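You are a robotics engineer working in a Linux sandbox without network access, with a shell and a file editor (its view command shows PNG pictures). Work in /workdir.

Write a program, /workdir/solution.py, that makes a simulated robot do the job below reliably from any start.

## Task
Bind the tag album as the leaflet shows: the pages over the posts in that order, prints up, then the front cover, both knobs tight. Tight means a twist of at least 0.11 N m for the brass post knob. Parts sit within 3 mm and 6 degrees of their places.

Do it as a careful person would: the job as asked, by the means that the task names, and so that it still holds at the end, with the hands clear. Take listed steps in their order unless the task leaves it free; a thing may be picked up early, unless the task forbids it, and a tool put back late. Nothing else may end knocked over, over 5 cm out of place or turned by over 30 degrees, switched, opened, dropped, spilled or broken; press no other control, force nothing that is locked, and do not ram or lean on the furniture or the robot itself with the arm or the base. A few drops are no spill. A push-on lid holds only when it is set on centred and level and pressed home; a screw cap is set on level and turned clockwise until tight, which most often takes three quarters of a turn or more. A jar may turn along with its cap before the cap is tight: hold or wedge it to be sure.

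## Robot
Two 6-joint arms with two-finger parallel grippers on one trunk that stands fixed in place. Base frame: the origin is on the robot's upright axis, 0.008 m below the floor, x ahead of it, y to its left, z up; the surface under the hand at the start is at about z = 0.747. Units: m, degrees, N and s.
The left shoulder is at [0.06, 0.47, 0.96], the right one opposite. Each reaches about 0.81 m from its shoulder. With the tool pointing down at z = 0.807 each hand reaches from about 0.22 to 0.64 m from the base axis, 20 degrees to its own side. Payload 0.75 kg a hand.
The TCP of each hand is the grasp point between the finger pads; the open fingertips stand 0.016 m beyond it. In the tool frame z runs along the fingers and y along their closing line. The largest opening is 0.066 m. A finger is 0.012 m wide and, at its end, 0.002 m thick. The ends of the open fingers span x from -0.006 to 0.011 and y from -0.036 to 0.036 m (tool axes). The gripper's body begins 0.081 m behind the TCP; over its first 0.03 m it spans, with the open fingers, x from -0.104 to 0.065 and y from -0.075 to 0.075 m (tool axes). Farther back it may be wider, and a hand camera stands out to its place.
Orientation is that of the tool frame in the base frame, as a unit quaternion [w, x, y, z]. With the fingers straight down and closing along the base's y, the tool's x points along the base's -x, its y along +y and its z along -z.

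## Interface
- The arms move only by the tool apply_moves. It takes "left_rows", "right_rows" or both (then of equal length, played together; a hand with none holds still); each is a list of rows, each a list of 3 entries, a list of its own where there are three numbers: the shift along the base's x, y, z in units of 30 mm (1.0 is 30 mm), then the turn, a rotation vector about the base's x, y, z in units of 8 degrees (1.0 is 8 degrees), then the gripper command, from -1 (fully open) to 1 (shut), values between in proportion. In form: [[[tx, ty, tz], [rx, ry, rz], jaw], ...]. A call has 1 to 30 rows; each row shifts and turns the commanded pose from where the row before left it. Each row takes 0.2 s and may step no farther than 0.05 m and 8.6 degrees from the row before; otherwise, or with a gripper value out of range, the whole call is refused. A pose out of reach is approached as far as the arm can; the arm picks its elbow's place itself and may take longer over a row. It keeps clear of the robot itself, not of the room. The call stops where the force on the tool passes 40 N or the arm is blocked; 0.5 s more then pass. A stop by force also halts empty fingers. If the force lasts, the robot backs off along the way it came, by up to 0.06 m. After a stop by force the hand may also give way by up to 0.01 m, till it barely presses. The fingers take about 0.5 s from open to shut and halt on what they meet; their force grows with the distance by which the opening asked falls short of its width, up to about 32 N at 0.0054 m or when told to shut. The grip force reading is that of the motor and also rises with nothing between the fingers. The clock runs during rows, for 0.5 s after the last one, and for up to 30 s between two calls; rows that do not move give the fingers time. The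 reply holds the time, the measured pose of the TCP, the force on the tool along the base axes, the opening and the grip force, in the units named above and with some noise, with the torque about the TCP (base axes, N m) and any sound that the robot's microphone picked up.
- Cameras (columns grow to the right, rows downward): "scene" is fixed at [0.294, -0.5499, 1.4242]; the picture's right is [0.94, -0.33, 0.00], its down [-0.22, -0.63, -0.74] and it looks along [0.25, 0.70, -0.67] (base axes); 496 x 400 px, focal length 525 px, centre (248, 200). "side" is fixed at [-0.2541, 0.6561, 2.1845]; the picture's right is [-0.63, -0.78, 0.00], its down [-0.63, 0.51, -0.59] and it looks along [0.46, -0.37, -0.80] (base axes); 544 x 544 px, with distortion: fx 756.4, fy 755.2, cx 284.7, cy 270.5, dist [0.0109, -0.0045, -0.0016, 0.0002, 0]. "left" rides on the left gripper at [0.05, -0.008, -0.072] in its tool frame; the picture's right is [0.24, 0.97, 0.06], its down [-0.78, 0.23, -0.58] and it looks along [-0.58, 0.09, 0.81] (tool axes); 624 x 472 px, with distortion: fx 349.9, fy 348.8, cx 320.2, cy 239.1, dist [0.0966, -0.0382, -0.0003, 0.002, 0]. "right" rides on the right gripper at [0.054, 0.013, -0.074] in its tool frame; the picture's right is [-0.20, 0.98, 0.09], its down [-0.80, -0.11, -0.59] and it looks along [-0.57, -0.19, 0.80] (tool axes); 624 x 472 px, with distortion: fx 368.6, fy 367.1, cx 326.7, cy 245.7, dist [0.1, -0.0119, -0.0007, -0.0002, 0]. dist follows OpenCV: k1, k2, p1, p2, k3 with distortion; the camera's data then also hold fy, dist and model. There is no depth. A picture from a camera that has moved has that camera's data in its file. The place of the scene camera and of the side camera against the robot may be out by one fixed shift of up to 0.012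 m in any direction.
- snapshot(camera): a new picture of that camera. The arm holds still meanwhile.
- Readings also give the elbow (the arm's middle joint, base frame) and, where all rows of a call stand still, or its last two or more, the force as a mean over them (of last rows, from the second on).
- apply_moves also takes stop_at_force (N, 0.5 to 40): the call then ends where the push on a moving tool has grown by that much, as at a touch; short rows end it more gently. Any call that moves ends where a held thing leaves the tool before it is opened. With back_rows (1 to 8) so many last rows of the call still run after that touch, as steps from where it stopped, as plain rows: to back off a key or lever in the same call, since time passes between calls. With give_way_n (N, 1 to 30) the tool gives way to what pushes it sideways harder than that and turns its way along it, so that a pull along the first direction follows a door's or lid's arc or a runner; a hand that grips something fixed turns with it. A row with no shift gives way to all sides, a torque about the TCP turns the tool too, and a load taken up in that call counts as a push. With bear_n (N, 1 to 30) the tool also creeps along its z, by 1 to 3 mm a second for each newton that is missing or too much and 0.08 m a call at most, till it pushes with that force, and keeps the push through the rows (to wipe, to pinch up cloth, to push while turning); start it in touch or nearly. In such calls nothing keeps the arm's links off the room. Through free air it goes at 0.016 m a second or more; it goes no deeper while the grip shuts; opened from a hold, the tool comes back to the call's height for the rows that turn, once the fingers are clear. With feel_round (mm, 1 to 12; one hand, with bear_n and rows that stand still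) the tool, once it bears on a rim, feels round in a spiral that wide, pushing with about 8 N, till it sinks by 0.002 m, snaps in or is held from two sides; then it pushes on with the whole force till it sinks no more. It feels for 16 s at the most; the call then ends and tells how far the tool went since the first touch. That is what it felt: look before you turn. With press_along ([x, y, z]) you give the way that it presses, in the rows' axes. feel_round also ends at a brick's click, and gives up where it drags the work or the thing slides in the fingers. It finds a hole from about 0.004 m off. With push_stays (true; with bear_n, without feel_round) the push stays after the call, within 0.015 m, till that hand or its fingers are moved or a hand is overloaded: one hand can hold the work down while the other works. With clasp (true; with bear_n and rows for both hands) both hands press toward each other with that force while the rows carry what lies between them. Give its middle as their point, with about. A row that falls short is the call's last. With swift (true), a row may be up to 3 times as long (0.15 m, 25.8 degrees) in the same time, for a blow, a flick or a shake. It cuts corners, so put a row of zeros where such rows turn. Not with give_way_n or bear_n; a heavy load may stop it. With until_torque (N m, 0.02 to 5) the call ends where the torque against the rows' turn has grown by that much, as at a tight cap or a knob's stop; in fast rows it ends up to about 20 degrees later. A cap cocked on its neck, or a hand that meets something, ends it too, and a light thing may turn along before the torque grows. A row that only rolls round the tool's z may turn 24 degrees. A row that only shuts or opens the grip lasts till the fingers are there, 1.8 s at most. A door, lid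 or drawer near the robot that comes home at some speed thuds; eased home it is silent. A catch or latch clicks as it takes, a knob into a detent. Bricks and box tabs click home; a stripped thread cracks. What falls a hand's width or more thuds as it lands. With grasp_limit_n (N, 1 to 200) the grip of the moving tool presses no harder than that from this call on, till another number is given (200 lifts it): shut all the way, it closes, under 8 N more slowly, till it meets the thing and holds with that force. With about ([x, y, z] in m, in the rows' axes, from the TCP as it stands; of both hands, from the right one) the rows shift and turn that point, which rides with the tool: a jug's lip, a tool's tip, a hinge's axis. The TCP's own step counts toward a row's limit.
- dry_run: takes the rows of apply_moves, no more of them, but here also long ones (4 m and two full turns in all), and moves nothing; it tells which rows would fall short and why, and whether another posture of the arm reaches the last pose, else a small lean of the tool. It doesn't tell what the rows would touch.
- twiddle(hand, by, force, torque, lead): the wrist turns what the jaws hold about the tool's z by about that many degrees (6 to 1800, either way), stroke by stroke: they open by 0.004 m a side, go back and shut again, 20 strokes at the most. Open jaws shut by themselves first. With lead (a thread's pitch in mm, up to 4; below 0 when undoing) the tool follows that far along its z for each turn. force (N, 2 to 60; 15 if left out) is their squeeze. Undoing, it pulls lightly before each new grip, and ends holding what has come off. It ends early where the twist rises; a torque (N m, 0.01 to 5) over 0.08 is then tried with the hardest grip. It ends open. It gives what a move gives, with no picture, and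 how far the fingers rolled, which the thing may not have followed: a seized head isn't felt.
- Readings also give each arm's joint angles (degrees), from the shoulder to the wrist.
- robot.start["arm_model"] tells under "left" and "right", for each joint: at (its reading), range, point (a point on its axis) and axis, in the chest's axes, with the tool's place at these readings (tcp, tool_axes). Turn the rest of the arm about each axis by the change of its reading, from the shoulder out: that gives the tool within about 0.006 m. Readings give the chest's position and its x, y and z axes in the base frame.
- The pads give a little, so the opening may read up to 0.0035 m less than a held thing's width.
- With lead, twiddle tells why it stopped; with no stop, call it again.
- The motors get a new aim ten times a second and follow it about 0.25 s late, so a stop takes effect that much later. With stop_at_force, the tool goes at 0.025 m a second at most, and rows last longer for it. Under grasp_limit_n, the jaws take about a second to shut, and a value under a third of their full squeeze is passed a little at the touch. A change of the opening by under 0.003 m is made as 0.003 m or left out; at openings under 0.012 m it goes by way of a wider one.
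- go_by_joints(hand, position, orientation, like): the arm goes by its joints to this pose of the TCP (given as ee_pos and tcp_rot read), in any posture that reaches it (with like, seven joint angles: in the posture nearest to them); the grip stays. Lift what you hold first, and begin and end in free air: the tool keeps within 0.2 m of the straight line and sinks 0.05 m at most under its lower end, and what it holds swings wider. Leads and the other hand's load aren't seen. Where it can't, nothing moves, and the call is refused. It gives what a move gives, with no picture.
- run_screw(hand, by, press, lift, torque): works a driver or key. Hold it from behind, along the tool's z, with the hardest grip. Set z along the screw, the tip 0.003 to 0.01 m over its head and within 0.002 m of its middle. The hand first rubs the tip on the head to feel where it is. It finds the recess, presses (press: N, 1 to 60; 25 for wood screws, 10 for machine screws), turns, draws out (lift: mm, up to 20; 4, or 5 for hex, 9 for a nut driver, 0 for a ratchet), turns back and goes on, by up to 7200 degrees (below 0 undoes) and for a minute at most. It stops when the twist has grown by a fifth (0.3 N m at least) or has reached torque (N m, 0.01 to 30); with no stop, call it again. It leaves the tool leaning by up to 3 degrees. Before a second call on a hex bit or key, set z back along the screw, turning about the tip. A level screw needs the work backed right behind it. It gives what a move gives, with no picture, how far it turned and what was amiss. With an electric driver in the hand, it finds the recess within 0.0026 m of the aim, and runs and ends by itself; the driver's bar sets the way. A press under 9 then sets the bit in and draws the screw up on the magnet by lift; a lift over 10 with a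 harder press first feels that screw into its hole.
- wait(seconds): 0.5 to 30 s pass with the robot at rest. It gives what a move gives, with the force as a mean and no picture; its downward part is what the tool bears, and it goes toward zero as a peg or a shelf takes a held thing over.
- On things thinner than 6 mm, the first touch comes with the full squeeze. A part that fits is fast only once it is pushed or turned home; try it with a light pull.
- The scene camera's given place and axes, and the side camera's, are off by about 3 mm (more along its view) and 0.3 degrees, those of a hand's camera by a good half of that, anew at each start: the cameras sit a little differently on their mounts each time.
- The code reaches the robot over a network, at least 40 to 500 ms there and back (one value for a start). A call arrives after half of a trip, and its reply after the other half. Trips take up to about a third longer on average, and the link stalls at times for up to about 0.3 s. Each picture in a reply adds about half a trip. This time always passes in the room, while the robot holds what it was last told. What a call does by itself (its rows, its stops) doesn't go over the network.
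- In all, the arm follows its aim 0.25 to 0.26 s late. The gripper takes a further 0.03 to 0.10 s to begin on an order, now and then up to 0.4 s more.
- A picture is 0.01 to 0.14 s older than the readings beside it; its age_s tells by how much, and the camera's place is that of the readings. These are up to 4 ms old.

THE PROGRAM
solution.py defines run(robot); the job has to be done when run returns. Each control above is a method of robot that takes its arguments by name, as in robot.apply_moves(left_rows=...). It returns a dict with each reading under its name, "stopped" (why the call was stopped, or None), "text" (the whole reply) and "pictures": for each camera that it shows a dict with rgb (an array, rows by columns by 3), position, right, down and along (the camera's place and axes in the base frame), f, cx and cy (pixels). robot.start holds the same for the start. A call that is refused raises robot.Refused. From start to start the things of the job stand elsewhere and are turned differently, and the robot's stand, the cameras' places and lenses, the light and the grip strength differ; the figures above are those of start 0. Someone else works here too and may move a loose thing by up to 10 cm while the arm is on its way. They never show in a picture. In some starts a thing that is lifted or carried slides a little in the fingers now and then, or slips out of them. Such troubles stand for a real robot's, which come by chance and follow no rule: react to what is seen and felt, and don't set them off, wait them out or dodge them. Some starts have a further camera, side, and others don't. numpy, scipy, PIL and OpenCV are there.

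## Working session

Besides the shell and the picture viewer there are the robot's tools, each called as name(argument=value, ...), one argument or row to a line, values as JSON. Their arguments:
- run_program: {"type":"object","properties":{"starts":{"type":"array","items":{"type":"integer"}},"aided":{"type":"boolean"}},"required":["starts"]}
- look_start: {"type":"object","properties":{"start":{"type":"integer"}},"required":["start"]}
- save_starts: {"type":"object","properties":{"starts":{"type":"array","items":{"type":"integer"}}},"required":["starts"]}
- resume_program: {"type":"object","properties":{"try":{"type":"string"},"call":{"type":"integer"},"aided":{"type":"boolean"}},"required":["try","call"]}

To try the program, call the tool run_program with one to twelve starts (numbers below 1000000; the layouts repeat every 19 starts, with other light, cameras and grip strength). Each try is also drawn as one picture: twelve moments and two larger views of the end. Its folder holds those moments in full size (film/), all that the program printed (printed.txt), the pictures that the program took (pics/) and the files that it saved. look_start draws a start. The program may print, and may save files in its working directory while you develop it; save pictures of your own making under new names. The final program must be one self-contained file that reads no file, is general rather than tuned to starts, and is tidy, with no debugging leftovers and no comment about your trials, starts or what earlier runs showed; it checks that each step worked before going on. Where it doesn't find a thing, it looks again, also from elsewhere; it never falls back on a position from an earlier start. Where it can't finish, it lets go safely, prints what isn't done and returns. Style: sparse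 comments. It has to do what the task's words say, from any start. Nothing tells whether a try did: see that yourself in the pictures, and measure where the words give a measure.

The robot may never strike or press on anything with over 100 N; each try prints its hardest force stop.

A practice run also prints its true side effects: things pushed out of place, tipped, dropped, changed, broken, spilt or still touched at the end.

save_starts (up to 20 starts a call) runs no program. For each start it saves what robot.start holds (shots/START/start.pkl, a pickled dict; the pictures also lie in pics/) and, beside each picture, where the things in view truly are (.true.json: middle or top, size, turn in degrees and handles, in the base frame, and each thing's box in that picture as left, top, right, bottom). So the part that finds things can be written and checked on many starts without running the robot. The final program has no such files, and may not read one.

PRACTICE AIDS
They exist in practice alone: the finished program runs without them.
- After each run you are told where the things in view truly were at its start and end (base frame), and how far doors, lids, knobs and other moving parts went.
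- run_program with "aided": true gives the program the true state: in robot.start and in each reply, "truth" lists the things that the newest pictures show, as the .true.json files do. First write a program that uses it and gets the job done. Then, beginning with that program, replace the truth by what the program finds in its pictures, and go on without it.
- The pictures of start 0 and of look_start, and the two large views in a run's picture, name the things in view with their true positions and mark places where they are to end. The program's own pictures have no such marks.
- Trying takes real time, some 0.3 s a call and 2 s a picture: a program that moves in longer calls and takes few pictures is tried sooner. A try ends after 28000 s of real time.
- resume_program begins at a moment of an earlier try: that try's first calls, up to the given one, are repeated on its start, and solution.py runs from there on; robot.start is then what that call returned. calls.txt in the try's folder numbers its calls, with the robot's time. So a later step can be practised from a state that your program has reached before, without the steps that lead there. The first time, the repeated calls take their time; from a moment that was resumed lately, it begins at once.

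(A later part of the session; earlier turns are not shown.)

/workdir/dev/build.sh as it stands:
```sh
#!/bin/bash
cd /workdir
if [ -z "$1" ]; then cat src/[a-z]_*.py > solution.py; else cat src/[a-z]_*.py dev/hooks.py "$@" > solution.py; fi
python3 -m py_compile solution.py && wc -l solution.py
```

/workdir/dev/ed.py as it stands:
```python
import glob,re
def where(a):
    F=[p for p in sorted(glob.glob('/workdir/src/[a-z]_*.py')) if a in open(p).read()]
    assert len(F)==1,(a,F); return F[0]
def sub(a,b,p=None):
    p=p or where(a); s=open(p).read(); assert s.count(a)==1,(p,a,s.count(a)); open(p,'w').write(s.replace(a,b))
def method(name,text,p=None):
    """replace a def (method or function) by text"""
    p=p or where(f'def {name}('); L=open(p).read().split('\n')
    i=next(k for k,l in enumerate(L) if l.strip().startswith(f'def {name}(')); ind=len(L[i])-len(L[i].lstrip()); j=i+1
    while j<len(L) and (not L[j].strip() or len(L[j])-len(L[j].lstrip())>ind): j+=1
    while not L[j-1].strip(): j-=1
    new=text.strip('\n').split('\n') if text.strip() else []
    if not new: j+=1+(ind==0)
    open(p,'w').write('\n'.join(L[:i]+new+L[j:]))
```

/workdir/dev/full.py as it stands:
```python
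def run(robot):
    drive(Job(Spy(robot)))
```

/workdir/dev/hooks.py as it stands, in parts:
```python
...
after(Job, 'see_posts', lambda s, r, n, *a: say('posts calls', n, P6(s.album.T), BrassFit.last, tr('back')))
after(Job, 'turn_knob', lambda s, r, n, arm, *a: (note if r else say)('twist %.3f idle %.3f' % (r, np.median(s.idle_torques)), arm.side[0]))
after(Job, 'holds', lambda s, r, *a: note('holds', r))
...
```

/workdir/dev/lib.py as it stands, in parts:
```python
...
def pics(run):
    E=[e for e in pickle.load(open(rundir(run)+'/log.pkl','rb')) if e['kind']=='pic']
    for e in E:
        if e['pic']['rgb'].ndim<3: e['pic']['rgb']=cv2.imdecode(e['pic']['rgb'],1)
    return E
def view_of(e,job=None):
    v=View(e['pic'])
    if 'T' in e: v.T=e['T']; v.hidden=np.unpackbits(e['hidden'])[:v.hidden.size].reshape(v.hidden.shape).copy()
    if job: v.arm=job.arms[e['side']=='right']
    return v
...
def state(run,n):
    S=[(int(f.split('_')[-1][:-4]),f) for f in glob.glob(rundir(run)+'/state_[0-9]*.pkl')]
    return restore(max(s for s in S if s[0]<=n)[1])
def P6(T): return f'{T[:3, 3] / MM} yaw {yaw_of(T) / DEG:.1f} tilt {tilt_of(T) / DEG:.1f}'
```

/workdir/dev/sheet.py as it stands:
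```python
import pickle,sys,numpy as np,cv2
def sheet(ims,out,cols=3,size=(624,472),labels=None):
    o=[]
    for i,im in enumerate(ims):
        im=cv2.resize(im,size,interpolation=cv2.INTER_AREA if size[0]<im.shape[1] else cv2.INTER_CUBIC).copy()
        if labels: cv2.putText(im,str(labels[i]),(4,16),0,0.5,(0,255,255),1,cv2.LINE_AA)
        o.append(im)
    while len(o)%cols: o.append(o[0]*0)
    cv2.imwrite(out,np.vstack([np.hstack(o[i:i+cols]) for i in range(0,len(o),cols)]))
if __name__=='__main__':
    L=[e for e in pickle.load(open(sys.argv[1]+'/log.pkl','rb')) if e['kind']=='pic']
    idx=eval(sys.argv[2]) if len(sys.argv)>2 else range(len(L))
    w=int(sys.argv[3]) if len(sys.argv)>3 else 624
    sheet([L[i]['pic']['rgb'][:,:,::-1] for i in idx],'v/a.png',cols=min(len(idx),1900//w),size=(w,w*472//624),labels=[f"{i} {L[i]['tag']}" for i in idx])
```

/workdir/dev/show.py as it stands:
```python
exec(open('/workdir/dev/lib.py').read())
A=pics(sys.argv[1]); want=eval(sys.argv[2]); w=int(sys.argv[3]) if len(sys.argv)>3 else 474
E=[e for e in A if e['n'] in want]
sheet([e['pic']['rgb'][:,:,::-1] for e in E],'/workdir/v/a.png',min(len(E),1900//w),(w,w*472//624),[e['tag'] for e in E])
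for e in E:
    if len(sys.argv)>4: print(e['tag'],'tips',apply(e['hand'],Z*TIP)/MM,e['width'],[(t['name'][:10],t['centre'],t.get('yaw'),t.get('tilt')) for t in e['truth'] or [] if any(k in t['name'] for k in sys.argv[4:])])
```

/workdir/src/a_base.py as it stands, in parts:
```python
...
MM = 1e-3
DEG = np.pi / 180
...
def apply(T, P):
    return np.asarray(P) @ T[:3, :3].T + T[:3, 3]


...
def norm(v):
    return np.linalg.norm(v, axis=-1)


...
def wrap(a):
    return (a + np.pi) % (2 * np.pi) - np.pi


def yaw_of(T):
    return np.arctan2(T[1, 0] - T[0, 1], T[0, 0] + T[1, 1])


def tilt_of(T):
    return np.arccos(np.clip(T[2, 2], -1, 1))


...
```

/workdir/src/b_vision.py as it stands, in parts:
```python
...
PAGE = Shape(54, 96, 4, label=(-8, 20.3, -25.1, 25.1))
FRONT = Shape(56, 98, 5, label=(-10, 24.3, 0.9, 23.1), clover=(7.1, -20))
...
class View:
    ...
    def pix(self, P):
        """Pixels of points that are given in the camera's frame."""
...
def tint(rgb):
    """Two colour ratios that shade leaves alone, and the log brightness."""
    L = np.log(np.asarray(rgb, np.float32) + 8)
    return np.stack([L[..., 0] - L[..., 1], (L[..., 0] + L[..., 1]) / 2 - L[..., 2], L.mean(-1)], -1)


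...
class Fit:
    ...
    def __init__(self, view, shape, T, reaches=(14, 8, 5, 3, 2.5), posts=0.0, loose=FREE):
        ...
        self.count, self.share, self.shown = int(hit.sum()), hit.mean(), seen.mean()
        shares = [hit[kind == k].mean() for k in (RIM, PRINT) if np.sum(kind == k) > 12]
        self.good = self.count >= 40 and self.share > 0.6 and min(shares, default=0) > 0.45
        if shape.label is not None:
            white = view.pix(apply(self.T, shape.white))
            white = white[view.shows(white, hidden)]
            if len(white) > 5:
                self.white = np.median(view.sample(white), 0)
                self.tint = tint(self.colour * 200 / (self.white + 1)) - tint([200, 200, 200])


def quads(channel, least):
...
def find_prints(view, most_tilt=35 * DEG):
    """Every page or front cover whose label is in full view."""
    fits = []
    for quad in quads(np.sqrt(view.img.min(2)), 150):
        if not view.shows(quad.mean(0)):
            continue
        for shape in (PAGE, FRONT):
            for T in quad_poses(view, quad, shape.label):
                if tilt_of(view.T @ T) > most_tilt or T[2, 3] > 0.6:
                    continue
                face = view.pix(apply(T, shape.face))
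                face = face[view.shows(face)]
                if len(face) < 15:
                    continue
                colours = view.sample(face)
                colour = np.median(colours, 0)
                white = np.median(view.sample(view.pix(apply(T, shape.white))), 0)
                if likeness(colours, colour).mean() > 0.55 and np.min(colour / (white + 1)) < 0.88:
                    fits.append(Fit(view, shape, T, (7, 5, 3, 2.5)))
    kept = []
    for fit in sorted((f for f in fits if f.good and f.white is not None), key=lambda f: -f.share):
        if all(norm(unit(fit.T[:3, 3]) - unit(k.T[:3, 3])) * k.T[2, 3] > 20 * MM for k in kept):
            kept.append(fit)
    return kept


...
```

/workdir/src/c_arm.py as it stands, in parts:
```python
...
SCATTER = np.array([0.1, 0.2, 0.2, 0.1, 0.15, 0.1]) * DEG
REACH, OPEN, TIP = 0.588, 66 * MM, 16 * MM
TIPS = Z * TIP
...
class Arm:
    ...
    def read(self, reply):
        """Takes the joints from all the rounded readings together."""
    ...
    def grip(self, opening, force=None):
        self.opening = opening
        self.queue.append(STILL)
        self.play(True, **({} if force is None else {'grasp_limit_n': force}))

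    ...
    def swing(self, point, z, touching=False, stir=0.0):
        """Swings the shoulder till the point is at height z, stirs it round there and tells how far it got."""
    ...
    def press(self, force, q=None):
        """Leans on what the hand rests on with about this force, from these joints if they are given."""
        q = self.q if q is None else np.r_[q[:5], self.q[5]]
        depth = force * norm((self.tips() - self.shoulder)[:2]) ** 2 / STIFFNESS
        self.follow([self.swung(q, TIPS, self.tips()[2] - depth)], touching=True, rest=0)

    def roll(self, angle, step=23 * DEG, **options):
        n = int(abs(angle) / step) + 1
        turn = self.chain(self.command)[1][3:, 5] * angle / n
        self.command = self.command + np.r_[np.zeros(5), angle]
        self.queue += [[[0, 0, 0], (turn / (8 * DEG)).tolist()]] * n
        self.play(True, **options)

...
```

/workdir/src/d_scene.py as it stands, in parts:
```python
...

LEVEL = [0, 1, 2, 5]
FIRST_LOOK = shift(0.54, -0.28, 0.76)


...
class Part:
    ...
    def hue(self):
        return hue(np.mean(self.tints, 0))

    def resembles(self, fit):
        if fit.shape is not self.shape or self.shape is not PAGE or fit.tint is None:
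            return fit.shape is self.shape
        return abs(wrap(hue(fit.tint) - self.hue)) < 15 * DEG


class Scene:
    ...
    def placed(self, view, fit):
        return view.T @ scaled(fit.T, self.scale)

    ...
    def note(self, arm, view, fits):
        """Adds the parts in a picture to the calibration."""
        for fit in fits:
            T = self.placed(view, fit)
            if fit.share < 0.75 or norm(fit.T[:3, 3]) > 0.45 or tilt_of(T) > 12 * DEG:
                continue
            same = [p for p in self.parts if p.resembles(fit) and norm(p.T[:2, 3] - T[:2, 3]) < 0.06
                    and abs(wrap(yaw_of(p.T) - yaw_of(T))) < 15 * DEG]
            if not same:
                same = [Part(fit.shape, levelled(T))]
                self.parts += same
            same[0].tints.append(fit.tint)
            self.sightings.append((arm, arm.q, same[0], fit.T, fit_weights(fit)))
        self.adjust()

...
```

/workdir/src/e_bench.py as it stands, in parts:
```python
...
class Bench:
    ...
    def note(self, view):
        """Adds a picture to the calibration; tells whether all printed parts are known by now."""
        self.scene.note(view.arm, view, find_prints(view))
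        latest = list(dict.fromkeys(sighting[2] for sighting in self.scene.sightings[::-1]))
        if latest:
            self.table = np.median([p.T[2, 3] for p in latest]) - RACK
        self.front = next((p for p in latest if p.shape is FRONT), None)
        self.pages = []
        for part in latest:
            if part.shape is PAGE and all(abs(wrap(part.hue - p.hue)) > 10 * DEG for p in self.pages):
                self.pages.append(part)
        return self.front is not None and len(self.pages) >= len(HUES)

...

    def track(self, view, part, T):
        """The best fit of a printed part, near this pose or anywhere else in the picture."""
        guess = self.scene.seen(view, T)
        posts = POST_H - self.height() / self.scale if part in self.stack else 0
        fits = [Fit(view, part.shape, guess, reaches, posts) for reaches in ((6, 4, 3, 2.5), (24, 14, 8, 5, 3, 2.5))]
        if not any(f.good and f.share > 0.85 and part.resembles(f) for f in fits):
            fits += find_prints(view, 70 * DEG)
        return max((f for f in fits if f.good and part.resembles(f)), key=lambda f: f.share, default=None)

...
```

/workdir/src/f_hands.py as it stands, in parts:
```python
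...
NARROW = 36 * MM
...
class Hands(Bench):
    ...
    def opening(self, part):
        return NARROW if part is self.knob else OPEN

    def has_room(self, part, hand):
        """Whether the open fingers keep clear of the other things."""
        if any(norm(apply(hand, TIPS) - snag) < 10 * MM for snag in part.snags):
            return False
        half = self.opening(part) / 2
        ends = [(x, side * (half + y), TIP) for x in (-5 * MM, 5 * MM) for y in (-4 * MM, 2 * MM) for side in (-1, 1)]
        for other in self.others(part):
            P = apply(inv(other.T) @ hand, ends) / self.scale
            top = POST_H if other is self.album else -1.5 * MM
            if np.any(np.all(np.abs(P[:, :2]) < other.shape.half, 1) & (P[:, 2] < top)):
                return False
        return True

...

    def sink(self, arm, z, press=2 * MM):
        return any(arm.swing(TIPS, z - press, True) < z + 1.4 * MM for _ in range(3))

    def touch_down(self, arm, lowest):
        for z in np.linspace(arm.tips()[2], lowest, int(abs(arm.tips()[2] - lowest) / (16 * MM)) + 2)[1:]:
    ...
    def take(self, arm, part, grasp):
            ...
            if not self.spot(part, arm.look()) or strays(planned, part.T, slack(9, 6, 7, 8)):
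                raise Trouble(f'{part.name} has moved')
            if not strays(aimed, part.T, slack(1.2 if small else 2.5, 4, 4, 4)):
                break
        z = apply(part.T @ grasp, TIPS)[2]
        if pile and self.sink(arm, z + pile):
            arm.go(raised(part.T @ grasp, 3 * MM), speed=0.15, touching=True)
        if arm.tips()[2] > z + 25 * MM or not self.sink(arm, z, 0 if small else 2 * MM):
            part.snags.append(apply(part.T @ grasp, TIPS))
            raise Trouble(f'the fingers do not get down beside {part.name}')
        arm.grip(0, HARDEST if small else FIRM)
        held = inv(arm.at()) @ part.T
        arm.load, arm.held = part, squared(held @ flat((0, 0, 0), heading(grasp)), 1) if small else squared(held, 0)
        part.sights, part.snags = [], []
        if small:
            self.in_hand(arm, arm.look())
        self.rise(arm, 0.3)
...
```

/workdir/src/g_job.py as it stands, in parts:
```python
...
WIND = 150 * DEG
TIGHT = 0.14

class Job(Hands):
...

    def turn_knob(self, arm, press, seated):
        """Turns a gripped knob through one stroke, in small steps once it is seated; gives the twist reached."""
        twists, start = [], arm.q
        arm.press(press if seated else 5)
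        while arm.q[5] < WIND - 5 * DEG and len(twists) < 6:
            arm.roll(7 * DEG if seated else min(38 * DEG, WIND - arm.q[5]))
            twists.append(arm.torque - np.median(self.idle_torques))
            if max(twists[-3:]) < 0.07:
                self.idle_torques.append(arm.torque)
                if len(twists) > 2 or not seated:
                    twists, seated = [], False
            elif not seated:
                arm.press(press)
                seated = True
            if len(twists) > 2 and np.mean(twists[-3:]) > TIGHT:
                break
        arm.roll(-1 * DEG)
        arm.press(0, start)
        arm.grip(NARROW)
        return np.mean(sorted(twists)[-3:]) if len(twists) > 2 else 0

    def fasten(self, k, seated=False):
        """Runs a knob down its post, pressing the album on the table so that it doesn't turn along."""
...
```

```bash
cd /workdir && awk '($1>=480 && $1<=575)' runs/025_start1/trace.txt | cut -c1-230 | head -70; python3 dev/show.py 025_start1 "range(484,530)" 380
```

```text
480 twist 0.198 idle 0.020 r
   483 spot right the back cover [ 299.92 -173.13  743.85] yaw 64.6 tilt 0.0 [([0.299, -0.171, 0.762], 64.0, 0)]
   485 spot right a knob [ 637.88 -327.68  748.44] yaw 0.0 tilt 0.0 [([0.627, -0.325, 0.754], -12.0, 0), ([0.264, -0.174, 0.785], -47.0, 0)]
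   487 spot right a knob [ 629.72 -323.18  759.51] yaw 0.0 tilt 0.0 [([0.627, -0.325, 0.754], -12.0, 0), ([0.264, -0.174, 0.785], -47.0, 0)]
   489 spot right a knob [ 629.75 -323.62  759.42] yaw 0.0 tilt 0.0 [([0.627, -0.325, 0.754], -12.0, 0), ([0.264, -0.174, 0.785], -47.0, 0)]
   491 aim calls 0 [ 0.4  -0.49 -0.1 ]
   492 spot right a knob [ 629.31 -323.95  759.43] yaw 0.0 tilt 0.0 [([0.627, -0.325, 0.754], -12.0, 0), ([0.264, -0.174, 0.785], -47.0, 0)]
   493 swing miss 3.3 z 752.9 True
   494 swing miss 3.3 z 752.9 True
   495 swing miss 3.3 z 752.9 True
495 TROUBLE the fingers do not get down beside a knob ['fetch', 'carry', 'take']
   498 spot right the back cover [ 300.03 -172.94  743.6 ] yaw 64.9 tilt 0.0 [([0.299, -0.171, 0.762], 64.0, 0)]
   500 aim calls 0 [-0.98 -0.78  0.02]
   501 swing miss 5.5 z 760.9 True
503 TROUBLE a knob cannot be taken where it lies ['cap', 'fetch', 'carry']
   505 spot right the back cover [ 299.99 -172.97  743.47] yaw 64.9 tilt 0.0 [([0.299, -0.171, 0.762], 64.0, 0)]
   507 spot right a knob [ 629.26 -324.55  759.42] yaw 0.0 tilt 0.0 [([0.627, -0.326, 0.754], -12.0, 0), ([0.264, -0.174, 0.785], -47.0, 0)]
   509 spot right a knob [ 629.3  -323.99  759.57] yaw 0.0 tilt 0.0 [([0.627, -0.326, 0.754], -12.0, 0), ([0.264, -0.174, 0.785], -47.0, 0)]
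   511 spot right a knob [ 629.37 -324.37  759.04] yaw 0.0 tilt 0.0 [([0.627, -0.326, 0.754], -12.0, 0), ([0.264, -0.174, 0.785], -47.0, 0)]
   514 aim calls 1 [0.18 0.76 0.05]
   515 spot right a knob [ 629.2  -324.15  759.21] yaw 0.0 tilt 0.0 [([0.627, -0.326, 0.754], -12.0, 0), ([0.264, -0.174, 0.785], -47.0, 0)]
   516 swing miss 0.6 z 749.8 True
   518 in_hand True 0.0151 [ 1.15 -0.    6.55] up [-0.41  0.  ] [ 629.89 -324.38  759.27] yaw -0.0 tilt 0.2 [([0.627, -0.326, 0.754], -13.0, 0), ([0.264, -0.174, 0.785], -47.0, 0)]
   522 in_hand True 0.0151 [2.31 0.01 6.54] up [-0.41 -0.  ] [ 313.55 -208.6   808.26] yaw -165.4 tilt 0.6 [([0.312, -0.208, 0.801], -180.0, 1), ([0.264, -0.174, 0.785], -47.0, 0)]
   522 posts calls 3 [ 299.89 -171.8   743.64] yaw 64.9 tilt 0.0 (array([33]), 0.69, 0.5) [([0.299, -0.171, 0.762], 64.0, 0)]
   525 aim calls 2 [-0.63  0.49 -0.51]
   526 swing miss 0.4 z 790.8
   526 aim calls 0 [-0.42  0.2  -0.53]
   527 in_hand True 0.0151 [2.31 0.02 6.55] up [-0.41 -0.  ] [ 321.13 -199.68  803.79] yaw -164.6 tilt 0.4 [([0.32, -0.198, 0.796], -179.0, 1), ([0.264, -0.174, 0.785], -47.0, 0)]
527 TROUBLE the knob has slid in the hand ['attempt', 'fasten', 'cap']
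   531 in_hand True 0.0151 [3.17 0.03 6.54] up [-0.41 -0.  ] [ 281.36 -290.72  823.11] yaw -90.3 tilt 0.6 [([0.28, -0.29, 0.813], -105.0, 1), ([0.264, -0.174, 0.785], -47.0, 0)]
   533 swing miss -1.2 z 762.2 True
   534 swing miss -1.7 z 749.0 True
   535 swing miss 6.2 z 744.3 True
   540 spot right the back cover [ 300.09 -173.06  743.57] yaw 64.9 tilt 0.0 [([0.299, -0.171, 0.762], 64.0, 0)]
   542 spot right a knob [ 281.32 -291.51  749.55] yaw 0.0 tilt 0.0 [([0.279, -0.291, 0.745], -105.0, 0), ([0.264, -0.174, 0.785], -47.0, 0)]
   544 spot right a knob [ 281.17 -292.4   752.12] yaw 0.0 tilt 0.0 [([0.279, -0.291, 0.745], -105.0, 0), ([0.264, -0.174, 0.785], -47.0, 0)]
   546 aim calls 0 [ 0.57  0.5  -0.02]
   547 spot right a knob [ 280.98 -292.47  752.11] yaw 0.0 tilt 0.0 [([0.279, -0.291, 0.745], -105.0, 0), ([0.264, -0.174, 0.785], -47.0, 0)]
   548 swing miss -1.4 z 740.7 True
   550 in_hand True 0.015 [-1.01 -0.    4.19] up [0.49 0.  ] [ 280.86 -292.64  751.88] yaw -0.1 tilt 0.5 [([0.279, -0.292, 0.745], -105.0, 1), ([0.264, -0.174, 0.785], -47.0, 0)]
   554 in_hand True 0.015 [-1.24 -0.01  4.19] up [0.49 0.  ] [ 313.29 -209.88  812.06] yaw -164.9 tilt 0.1 [([0.312, -0.208, 0.805], 90.0, 0), ([0.264, -0.174, 0.785], -47.0, 0)]
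   554 posts calls 3 [ 299.7  -172.01  743.63] yaw 64.9 tilt 0.0 (array([33]), 0.69, 0.4) [([0.299, -0.171, 0.762], 64.0, 0)]
   555 aim calls 0 [-0.18 -0.41  0.17]
   556 swing miss 0.2 z 790.6
   557 aim calls 1 [0.01 0.16 0.06]
   558 in_hand True 0.015 [-1.2  -0.02  4.18] up [0.49 0.  ] [ 320.62 -200.09  804.11] yaw -165.3 tilt 0.5 [([0.32, -0.199, 0.797], 90.0, 0), ([0.264, -0.174, 0.785], -47.0, 0)]
   559 swing miss 3.2 z 783.6 True
   560 roll q6 149 lag 0.63 T -0.01 [ 320.01 -200.75  784.54] 5.8 0.015
   561 in_hand True 0.015 [-1.41 -0.01  4.18] up [0.49 0.  ] [ 319.98 -201.92  796.08] yaw -104.2 tilt 0.7 [([0.319, -0.201, 0.79], 151.0, 0), ([0.265, -0.174, 0.785], -48.0, 0)]
   561 start True 3 depth 3.8
   562 swing miss 1.5 z 782.9 True
   565 swing miss 2.4 z 802.6
   566 roll q6 -149 lag -0.91 T 0.02 [ 326.08 -193.11  805.  ] -1.9 0.066
   567 spot right the back cover [ 300.81 -173.95  743.66] yaw 64.9 tilt 0.0 [([0.3, -0.171, 0.762], 63.0, 0)]
   570 aim calls 2 [0.26 0.18 0.34]
   571 swing miss -1.2 z 782.9 True
   574 roll q6 -112 lag -0.22 T 0.02 [ 319.98 -202.87  782.7 ] 10.6 0.015
   575 roll q6 -74 lag 0.55 T 0.02 [ 320.16 -202.84  782.54] 10.0 0.015
```

View /workdir/v/a.png

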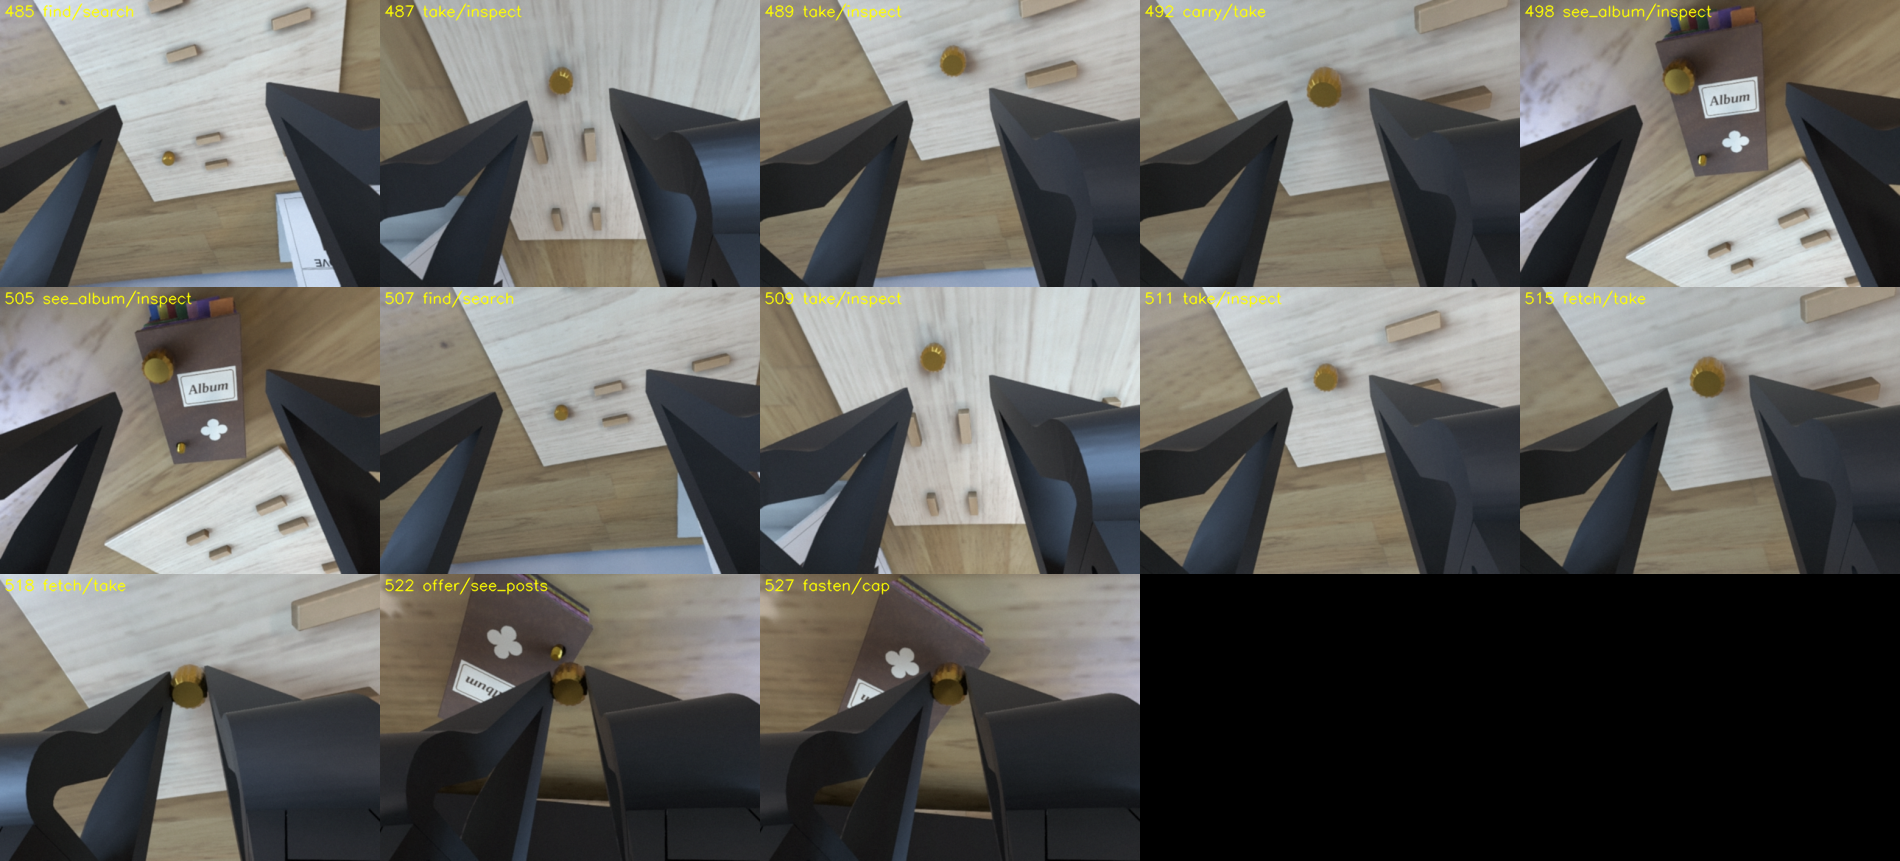

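```bash
cd /workdir && cat > /tmp/e.py <<'E'
exec(open('/workdir/dev/ed.py').read())
method('resembles','''
    def unlike(self, tone):
        """How far a tint is from the part's; the hue of a pale colour counts for less."""
        own = np.mean(self.tints, 0)
        return np.hypot(np.sqrt(norm(own[:2]) * norm(tone[:2])) * wrap(hue(tone) - hue(own)), 0.3 * (own[2] - tone[2]))
''')
sub('''            same = [p for p in self.parts if p.resembles(fit) and norm(p.T[:2, 3] - T[:2, 3]) < 0.06
                    and abs(wrap(yaw_of(p.T) - yaw_of(T))) < 15 * DEG]''','''            same = [p for p in self.parts if p.shape is fit.shape and (p.shape is FRONT or p.unlike(fit.tint) < ALIKE)
                    and norm(p.T[:2, 3] - T[:2, 3]) < 0.06 and abs(wrap(yaw_of(p.T) - yaw_of(T))) < 15 * DEG]''')
sub("LEVEL = [0, 1, 2, 5]\n","LEVEL = [0, 1, 2, 5]\nALIKE = 0.16\n")
sub("all(abs(wrap(part.hue - p.hue)) > 10 * DEG for p in self.pages)","all(p.unlike(np.mean(part.tints, 0)) > ALIKE for p in self.pages)")
sub('''    def track(self, view, part, T):''','''    def is_of(self, part, fit):
        if not fit.good or fit.shape is not part.shape:
            return False
        kin = self.pages if part.shape is PAGE else [part]
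        return fit.tint is None or part.unlike(fit.tint) <= min(2 * ALIKE, *(p.unlike(fit.tint) for p in kin))

    def track(self, view, part, T):''')
sub("if not any(f.good and f.share > 0.85 and part.resembles(f) for f in fits):","if not any(f.share > 0.85 and self.is_of(part, f) for f in fits):")
sub("max((f for f in fits if f.good and part.resembles(f))","max((f for f in fits if self.is_of(part, f))")
method('sink','''
    def sink(self, arm, z, press=2 * MM):
        return any(arm.swing(TIPS, z - press - more * MM, True) < z + 1.4 * MM for more in (0, 2.5, 5))
''')
sub('''        if any(norm(apply(hand, TIPS) - snag) < 10 * MM for snag in part.snags):
            return False
        half = self.opening(part) / 2
''','''        half = self.opening(part) / 2
        fingers = TIPS + np.outer((-half, half), Y)
        if any(norm(apply(hand, fingers) - apply(snag, fingers[0])).min() < 9 * MM for snag in part.snags):
            return False
''')
sub("part.snags.append(apply(part.T @ grasp, TIPS))","part.snags.append(part.T @ grasp)")
sub("TIGHT = 0.14","TIGHT = 0.16")
sub("REACH, OPEN, TIP = 0.588,","REACH, OPEN, TIP = 0.583,")
E
python3 /tmp/e.py && cat > dev/t28.py <<'E'
exec(open('/workdir/dev/lib.py').read())
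for run in ('024_start2','024_start1'):
    job=state(run,200); A=pics(run); R=[]
    for e in A[::2]:
        v=view_of(e,job)
        for f in find_prints(v):
            if f.share>.7:
                kin=job.pages if f.shape is PAGE else [job.front]
                d=sorted((float(p.unlike(f.tint)),p.name[4:7]) for p in kin)+[(9,'')]
                R.append((round(d[0][0],2),d[0][1],round(d[1][0],2),d[1][1],e['n']))
    print(run,len(R),sorted(R)[-6:],sorted(R,key=lambda r:r[2]-r[0])[:5])
    print(min((float(p.unlike(np.mean(q.tints,0))),p.name,q.name) for p in job.pages for q in job.pages if p is not q))
E
python3 dev/t28.py
```

```text
024_start2 100 [(0.09, 'pin', 0.25, 'pur', 231), (0.09, 'pin', 0.26, 'pur', 251), (0.1, 'pin', 0.23, 'pur', 203), (0.1, 'pin', 0.24, 'pur', 241), (0.15, 'fro', 9, '', 45), (0.25, 'fro', 9, '', 57)] [(0.06, 'ora', 0.12, 'red', 10), (0.08, 'yel', 0.16, 'ora', 445), (0.1, 'pin', 0.23, 'pur', 203), (0.1, 'pin', 0.24, 'pur', 241), (0.09, 'pin', 0.24, 'pur', 207)]
(0.29563474655151367, 'the pink page', 'the red page')
024_start1 59 [(0.06, 'pin', 0.3, 'pur', 119), (0.06, 'pin', 0.32, 'red', 196), (0.06, 'pur', 0.34, 'blu', 119), (0.06, 'pur', 0.4, 'pin', 212), (0.06, 'red', 0.18, 'pin', 41), (0.07, 'gre', 0.57, 'blu', 157)] [(0.06, 'pin', 0.16, 'pur', 34), (0.06, 'red', 0.18, 'pin', 41), (0.06, 'ora', 0.29, 'yel', 242), (0.04, 'red', 0.27, 'pin', 130), (0.06, 'pin', 0.3, 'pur', 119)]
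(0.2738361954689026, 'the pink page', 'the red page')
```

```bash
cd /workdir && python3 dev/show.py 024_start2 "(10,45,57,445)" 474; python3 - <<'E'
exec(open('/workdir/dev/lib.py').read())
job=state('024_start2',200); print(np.array(job.front.tints))
E
```

```text
[[ 0.2   0.15 -0.84]
 [ 0.2   0.13 -0.81]
 [ 0.23  0.17 -0.83]
 [ 0.22  0.16 -0.8 ]
 [ 0.24  0.16 -0.84]
 [ 0.22  0.17 -0.85]
 [ 0.23  0.16 -0.84]]
```

View /workdir/v/a.png

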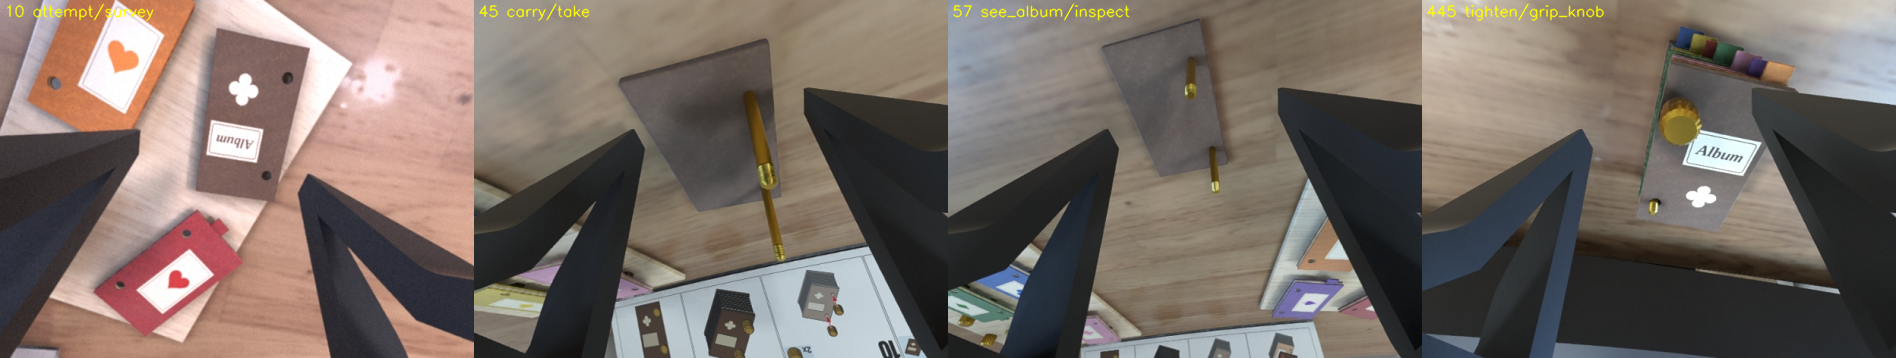

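```bash
cd /workdir && python3 - <<'E'
exec(open('/workdir/dev/lib.py').read())
run='024_start2'; job=state(run,200); A=pics(run)
for e in A:
    if e['n'] in (10,45,57,445,205):
        v=view_of(e,job)
        for f in find_prints(v,70*DEG): print(e['n'],'P' if f.shape is PAGE else 'F',round(f.share,2),f.count,round(f.shown,2),f.tint,v.pix(f.T[:3,3]).round(),P6(job.scene.placed(v,f)))
E
```

```text
10 F 1.0 222 1.0 [ 0.23  0.17 -0.83] [327. 165.] [487.39 208.81 761.17] yaw -84.7 tilt 0.4
10 P 0.99 150 0.69 [ 0.44  0.58 -0.64] [145.  70.] [470.56 118.22 761.26] yaw 72.6 tilt 1.1
10 P 0.92 202 1.0 [ 0.76  0.27 -0.8 ] [224. 364.] [613.29 181.35 760.81] yaw 53.0 tilt 0.2
10 P 0.86 59 0.31 [ 0.08  0.07 -0.69] [ 55. 465.] [974.88  -8.52 524.36] yaw 79.2 tilt 30.9
45 F 0.92 177 0.87 [ 0.16  0.09 -0.78] [233. 438.] [ 947.22 -389.09  747.57] yaw -84.7 tilt 60.5
45 F 0.81 161 0.89 [ 0.17  0.1  -0.8 ] [339. 443.] [ 943.2  -217.55  773.41] yaw -124.5 tilt 32.1
45 F 0.76 169 1.0 [ 0.05  0.04 -0.32] [456. 400.] [1138.63  -68.76  708.38] yaw -117.5 tilt 30.3
57 P 0.96 211 1.0 [ 0.09 -0.35 -0.49] [469. 399.] [601.35  89.59 760.15] yaw 71.6 tilt 0.3
57 F 0.77 150 0.88 [-0.   -0.   -0.01] [245. 457.] [ 551.27 -115.94  808.38] yaw -23.8 tilt 17.2
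205 P 0.98 213 0.99 [ 0.09 -0.33 -0.48] [481. 397.] [605.99  90.8  758.41] yaw 71.0 tilt 0.6
205 P 0.95 209 1.0 [ 0.18 -0.14 -0.18] [350. 213.] [308.04   0.55 769.41] yaw -90.2 tilt 0.2
205 F 0.63 78 0.56 [ 0.01  0.   -0.12] [413. 463.] [583.03   5.79 820.03] yaw -177.8 tilt 41.1
445 F 0.82 170 0.93 [ 0.14  0.09 -0.67] [365. 223.] [301.28   8.04 783.56] yaw -89.0 tilt 0.1
445 P 0.72 69 0.44 [-0.01  0.02 -0.27] [525. 380.] [ 171.94 -162.53  764.61] yaw 155.4 tilt 27.0
```

```bash
cd /workdir && cat > /tmp/e.py <<'E'
exec(open('/workdir/dev/ed.py').read())
method('is_of','''
    def is_of(self, part, fit):
        if not fit.good or fit.shape is not part.shape:
            return False
        return part.shape is FRONT or fit.tint is None or min(self.pages, key=lambda p: p.unlike(fit.tint)) is part
''')
sub("- tint([200, 200, 200])\n","- tint([200, 200, 200])\n                self.good &= norm(self.tint[:2]) > 0.11 if shape.layered else self.tint[2] < -0.2\n")
sub("if tilt_of(view.T @ T) > most_tilt or T[2, 3] > 0.6:","if tilt_of(view.T @ T) > most_tilt or norm(T[:3, 3]) > 0.45:")
sub("if fit.share < 0.75 or norm(fit.T[:3, 3]) > 0.45 or tilt_of(T) > 12 * DEG:","if fit.share < 0.75 or tilt_of(T) > 12 * DEG:")
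method('turn_knob','''
    def turn_knob(self, arm, press, seated):
        """Turns a gripped knob through one stroke, in small steps once it is seated; gives the twist reached."""
        twists, start = [], arm.q
        arm.press(press if seated else 5)
        while arm.q[5] < WIND - 5 * DEG and len(twists) < 6:
            arm.roll(7 * DEG if seated else min(34 * DEG, WIND - arm.q[5]))
            twists.append(arm.torque - np.median(self.idle_torques))
            if max(twists[-3:]) < 0.07:
                self.idle_torques.append(arm.torque)
                if len(twists) > 2 or not seated:
                    twists, seated = [], False
            elif not seated:
                arm.press(press)
                seated = True
            if sum(twists[-3:]) > 3 * TIGHT:
                break
        arm.roll(-1 * DEG)
        arm.press(0, start)
        arm.grip(NARROW)
        return sum(sorted(twists)[-3:]) / 3
''')
E
python3 /tmp/e.py && dev/build.sh dev/full.py
```

```text
1769 solution.py
```

run_program(
  starts=[3,6,7,8],
  aided=true,
)

```text
start 3: the program ran to its end; ended at 276 s after 159 calls; force stops 0; side effects: none; picture: runs/026_start3/film.png
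truly, at the start (base frame, m): album back cover middle [0.441, 0.069, 0.772], turned -8.0 degrees; blue album page middle [0.472, 0.212, 0.765], turned 109.0 degrees; yellow album page middle [0.613, -0.176, 0.765], turned 102.0 degrees; red album page middle [0.593, -0.076, 0.765], turned -73.0 degrees; green album page middle [0.459, 0.303, 0.765], turned 103.0 degrees; pink album page middle [0.47, -0.204, 0.765], turned -83.0 degrees; purple album page middle [0.447, -0.108, 0.765], turned -97.0 degrees; orange album page middle [0.601, 0.226, 0.765], turned 93.0 degrees; album front cover middle [0.595, 0.32, 0.766], turned 82.0 degrees; brass post knob middle [0.603, -0.279, 0.762], turned -172.0 degrees; brass post knob middle [0.512, -0.256, 0.762], turned -61.0 degrees; yellow t-shirt middle [0.363, -0.642, 0.775], its own corners (two of the hem, then the upper outer ends) [[0.426, -0.658, 0.749], [0.395, -0.572, 0.749], [0.363, -0.546, 0.748], [0.41, -0.723, 0.748]], the middle of its top edge [0.262, -0.625, 0.749], 20% lying open; page board middle [0.529, 0.265, 0.755], turned -85.0 degrees
truly, at the end (base frame, m): album back cover middle [0.441, 0.069, 0.772], turned -8.0 degrees; blue album page middle [0.472, 0.212, 0.765], turned 109.0 degrees; yellow album page middle [0.613, -0.176, 0.765], turned 102.0 degrees; red album page middle [0.593, -0.076, 0.765], turned -73.0 degrees; green album page middle [0.459, 0.303, 0.765], turned 103.0 degrees; pink album page middle [0.47, -0.204, 0.765], turned -83.0 degrees; purple album page middle [0.447, -0.108, 0.765], turned -97.0 degrees; orange album page middle [0.601, 0.226, 0.765], turned 93.0 degrees; album front cover middle [0.595, 0.32, 0.766], turned 82.0 degrees; brass post knob middle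 [0.603, -0.279, 0.762], turned -172.0 degrees; brass post knob middle [0.512, -0.256, 0.762], turned -61.0 degrees; cover board middle [0.536, -0.177, 0.755], turned -77.0 degrees; yellow t-shirt middle [0.363, -0.642, 0.775], its own corners (two of the hem, then the upper outer ends) [[0.426, -0.658, 0.749], [0.395, -0.572, 0.749], [0.363, -0.546, 0.748], [0.41, -0.723, 0.748]], the middle of its top edge [0.262, -0.625, 0.749], 20% lying open; page board middle [0.529, 0.265, 0.755], turned -85.0 degrees
marks [2, 32] clock 275.2
32 cal [[1.2, 0.2, -0.1, -2.8, -2.0, 2.1], [-2.0, 0.1, -0.4, 4.6, 0.7, -2.9]] misfit [ 1.26 16.44] 43 s 1.025
47 TROUBLE the leaflet cannot be read ['drive', 'attempt', 'read_leaflet']
61 TROUBLE the leaflet cannot be read ['drive', 'attempt', 'read_leaflet']
75 TROUBLE the leaflet cannot be read ['drive', 'attempt', 'read_leaflet']
89 TROUBLE the leaflet cannot be read ['drive', 'attempt', 'read_leaflet']
103 TROUBLE the leaflet cannot be read ['drive', 'attempt', 'read_leaflet']
117 TROUBLE the leaflet cannot be read ['drive', 'attempt', 'read_leaflet']
131 TROUBLE the leaflet cannot be read ['drive', 'attempt', 'read_leaflet']
145 TROUBLE the leaflet cannot be read ['drive', 'attempt', 'read_leaflet']
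159 TROUBLE the leaflet cannot be read ['drive', 'attempt', 'read_leaflet']
159 GAVE UP the leaflet cannot be read

start 6: the program ran to its end; ended at 1139 s after 772 calls; force stops 0; side effects: none; picture: runs/026_start6/film.png
truly, at the start (base frame, m): album back cover middle [0.492, -0.025, 0.769], turned -92.0 degrees; blue album page middle [0.607, 0.174, 0.763], turned -105.0 degrees; yellow album page middle [0.459, 0.262, 0.763], turned -68.0 degrees; red album page middle [0.477, -0.226, 0.763], turned -114.0 degrees; green album page middle [0.481, -0.114, 0.763], turned 100.0 degrees; pink album page middle [0.473, 0.151, 0.763], turned -98.0 degrees; purple album page middle [0.615, -0.115, 0.763], turned 101.0 degrees; orange album page middle [0.615, -0.222, 0.763], turned 59.0 degrees; album front cover middle [0.591, 0.281, 0.763], turned -65.0 degrees; brass post knob middle [0.602, -0.315, 0.76], turned -149.0 degrees; brass post knob middle [0.492, -0.313, 0.76], turned -162.0 degrees; cover board middle [0.544, -0.205, 0.753], turned -90.0 degrees; page board middle [0.532, 0.215, 0.752], turned -81.0 degrees
truly, at the end (base frame, m): album back cover middle [0.225, -0.156, 0.769], turned 159.0 degrees; blue album page middle [0.223, -0.16, 0.751], turned 159.0 degrees; yellow album page middle [0.224, -0.159, 0.756], turned 159.0 degrees; red album page middle [0.224, -0.16, 0.76], turned 159.0 degrees; green album page middle [0.224, -0.16, 0.765], turned 160.0 degrees; pink album page middle [0.224, -0.16, 0.769], turned 160.0 degrees; purple album page middle [0.224, -0.16, 0.774], turned 160.0 degrees; orange album page middle [0.224, -0.16, 0.778], turned 160.0 degrees; album front cover middle [0.225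, -0.157, 0.783], turned 160.0 degrees; brass post knob middle [0.254, -0.134, 0.792], turned 88.0 degrees; brass post knob middle [0.232, -0.192, 0.792], turned 69.0 degrees; page board middle [0.531, 0.216, 0.752], turned -81.0 degrees; cover board middle [0.544, -0.205, 0.753], turned -90.0 degrees; yellow t-shirt middle [0.393, -0.692, 0.772], its own corners (two of the hem, then the upper outer ends) [[0.457, -0.706, 0.746], [0.423, -0.62, 0.746], [0.391, -0.595, 0.745], [0.443, -0.771, 0.745]], the middle of its top edge [0.293, -0.677, 0.746], 20% lying open
marks [2, 33, 40, 85, 123, 149, 171, 197, 237, 277, 315, 506, 726, 770] clock 1138.5
33 cal [[-0.8, -0.1, 0.3, 2.1, -0.1, 5.0], [-1.4, 0.0, -0.2, 3.7, 0.8, -0.3]] misfit [1.25 2.93] 39 s 1.000
40 blyeregrpipuor
506 twist 0.165 idle 0.004 r
706 twist 0.157 idle 0.012 r
726 twist 0.194 idle 0.014 r
745 twist 0.123 idle 0.014 r
770 twist 0.231 idle 0.014 r
772 DONE

start 7: the program ran to its end; ended at 1198 s after 895 calls; force stops 0; side effects: none; picture: runs/026_start7/film.png
truly, at the start (base frame, m): album back cover middle [0.483, 0.078, 0.758], turned 24.0 degrees; blue album page middle [0.595, 0.252, 0.75], turned -83.0 degrees; yellow album page middle [0.464, 0.24, 0.75], turned -91.0 degrees; red album page middle [0.584, 0.352, 0.75], turned 101.0 degrees; green album page middle [0.444, -0.152, 0.75], turned -69.0 degrees; pink album page middle [0.448, 0.348, 0.75], turned -58.0 degrees; purple album page middle [0.594, -0.169, 0.75], turned 71.0 degrees; orange album page middle [0.465, -0.045, 0.75], turned 68.0 degrees; album front cover middle [0.609, -0.062, 0.75], turned -94.0 degrees; brass post knob middle [0.552, -0.262, 0.747], turned -125.0 degrees; brass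 post knob middle [0.433, -0.245, 0.747], turned 88.0 degrees; page board middle [0.517, 0.299, 0.74], turned -85.0 degrees; cover board middle [0.521, -0.143, 0.74], turned -97.0 degrees
truly, at the end (base frame, m): album back cover middle [0.29, -0.164, 0.758], turned 47.0 degrees; blue album page middle [0.287, -0.161, 0.74], turned 47.0 degrees; yellow album page middle [0.287, -0.162, 0.744], turned 48.0 degrees; red album page middle [0.287, -0.162, 0.749], turned 47.0 degrees; green album page middle [0.287, -0.162, 0.753], turned 47.0 degrees; pink album page middle [0.287, -0.162, 0.758], turned 47.0 degrees; purple album page middle [0.288, -0.161, 0.763], turned 47.0 degrees; orange album page middle [0.287, -0.162, 0.767], turned 47.0 degrees; album front cover middle [0.29, -0.165, 0.772], turned 47.0 degrees; brass post knob middle [0.254, -0.156, 0.782], turned 11.0 degrees; brass post knob middle [0.3, -0.2, 0.782], turned -154.0 degrees; page board middle [0.517, 0.299, 0.74], turned -85.0 degrees; cover board middle [0.521, -0.143, 0.74], turned -97.0 degrees; yellow t-shirt middle [0.343, -0.619, 0.76], its own corners (two of the hem, then the upper outer ends) [[0.406, -0.637, 0.734], [0.377, -0.55, 0.734], [0.346, -0.523, 0.733], [0.388, -0.701, 0.733]], the middle of its top edge [0.243, -0.599, 0.734], 20% lying open
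marks [2, 33, 36, 79, 107, 130, 240, 274, 302, 327, 370, 621, 873, 893] clock 1197.8
33 cal [[-0.9, 0.0, -0.1, 2.9, 1.3, 1.1], [0.7, 0.3, -0.3, -2.5, 1.8, -2.5]] misfit [ 1.36 16.12] 34 s 1.031
36 blyeregrpipuor
177 TROUBLE the green page does not go over the posts ['attempt', 'bind', 'thread']
415 holds True
577 twist 0.123 idle 0.041 r
600 twist 0.112 idle 0.040 r
621 twist 0.168 idle 0.041 r
796 twist 0.104 idle 0.034 r
814 twist 0.160 idle 0.034 r
833 twist 0.080 idle 0.034 r
852 twist 0.128 idle 0.034 r
873 twist 0.202 idle 0.037 r
893 twist 0.162 idle 0.037 r
895 DONE

start 8: the program ran to its end; ended at 1067 s after 774 calls; force stops 0; side effects: none; picture: runs/026_start8/film.png
truly, at the start (base frame, m): album back cover middle [0.526, 0.023, 0.762], turned 21.0 degrees; blue album page middle [0.509, -0.226, 0.756], turned 121.0 degrees; yellow album page middle [0.477, -0.129, 0.756], turned 114.0 degrees; red album page middle [0.648, -0.192, 0.756], turned -85.0 degrees; green album page middle [0.616, 0.304, 0.757], turned 114.0 degrees; pink album page middle [0.628, 0.212, 0.757], turned -82.0 degrees; purple album page middle [0.624, -0.087, 0.756], turned -74.0 degrees; orange album page middle [0.475, 0.283, 0.757], turned -81.0 degrees; album front cover middle [0.488, 0.186, 0.757], turned -93.0 degrees; brass post knob middle [0.62, -0.278, 0.753], turned -54.0 degrees; brass post knob middle [0.52, -0.294, 0.753], turned -142.0 degrees; cover board middle [0.572, -0.192, 0.747], turned -75.0 degrees; page board middle [0.549, 0.249, 0.747], turned -80.0 degrees
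truly, at the end (base frame, m): album back cover middle [0.285, -0.16, 0.762], turned 67.0 degrees; blue album page middle [0.282, -0.158, 0.746], turned 68.0 degrees; yellow album page middle [0.281, -0.158, 0.75], turned 68.0 degrees; red album page middle [0.281, -0.158, 0.754], turned 68.0 degrees; green album page middle [0.281, -0.159, 0.758], turned 67.0 degrees; pink album page middle [0.281, -0.159, 0.763], turned 67.0 degrees; purple album page middle [0.281, -0.158, 0.767], turned 68.0 degrees; orange album page middle [0.282, -0.159, 0.771], turned 67.0 degrees; album front cover middle [0.285, -0.16, 0.775], turned 68.0 degrees; brass post knob middle [0.305, -0.187, 0.784], turned 125.0 degrees; brass post knob middle [0.252, -0.164, 0.784], turned -71.0 degrees; page board middle [0.549, 0.249, 0.747], turned -80.0 degrees; cover board middle [0.572, -0.192, 0.747], turned -75.0 degrees; yellow t-shirt middle [0.42, -0.667, 0.767], its own corners (two of the hem, then the upper outer ends) [[0.484, -0.682, 0.741], [0.45, -0.596, 0.741], [0.418, -0.571, 0.74], [0.469, -0.747, 0.74]], the middle of its top edge [0.319, -0.652, 0.741], 20% lying open
marks [2, 33, 36, 129, 153, 192, 221, 242, 285, 328, 348, 554, 750, 772] clock 1066.7
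33 cal [[0.8, 0.2, 0.2, -1.6, 0.6, -1.4], [-0.5, -0.1, 0.5, 0.6, 1.6, 1.9]] misfit [1.37 4.51] 43 s 0.935
36 blyeregrpipuor
55 TROUBLE the fingers do not get down beside the back cover ['bring_album', 'carry', 'take']
65 TROUBLE the fingers do not get down beside the back cover ['bring_album', 'carry', 'take']
74 TROUBLE the fingers do not get down beside the back cover ['bring_album', 'carry', 'take']
80 TROUBLE the back cover cannot be taken where it lies ['bind', 'bring_album', 'carry']
291 TROUBLE the orange page is not where it was ['carry', 'take', 'inspect']
374 TROUBLE a knob has moved ['cap', 'fetch', 'take']
538 twist 0.089 idle 0.028 r
554 twist 0.163 idle 0.028 r
563 TROUBLE a knob has moved ['fetch', 'carry', 'take']
750 twist 0.170 idle 0.019 r
772 twist 0.170 idle 0.019 r
774 DONE
```

```bash
cd /workdir && python3 dev/show.py 026_start3 "range(33,48)" 474; python3 - <<'E'
exec(open('/workdir/dev/lib.py').read())
job=state('026_start3',40)
for p in job.scene.parts: print(p.name,p.shape is PAGE,round(p.hue/DEG),len(p.tints),np.mean(p.tints,0),P6(p.T))
E
```

```text
the front cover False 36 6 [ 0.13  0.1  -0.84] [602.11 318.85 767.08] yaw 81.6 tilt 0.0
the orange page True 51 6 [ 0.39  0.48 -0.55] [610.73 223.81 767.34] yaw 93.3 tilt 0.0
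the blue page True -119 4 [-0.35 -0.65 -0.79] [481.33 211.44 766.97] yaw 108.2 tilt 0.0
the green page True 169 6 [-0.36  0.07 -0.87] [468.56 302.54 767.09] yaw 102.4 tilt 0.0
the pink page True -1 5 [ 0.31 -0.01 -0.25] [ 468.05 -205.86  768.17] yaw -84.0 tilt 0.0
the purple page True -71 4 [ 0.16 -0.48 -0.69] [ 445.72 -108.54  767.82] yaw -97.8 tilt 0.0
the red page True 23 5 [ 0.66  0.28 -0.77] [592.82 -78.92 767.88] yaw -73.4 tilt 0.0
the yellow page True 81 6 [ 0.11  0.67 -0.46] [ 619.99 -177.84  768.32] yaw 101.5 tilt 0.0
None True -114 1 [-0.2  -0.44 -0.58] [469.34  22.75 836.85] yaw 22.5 tilt 0.0
```

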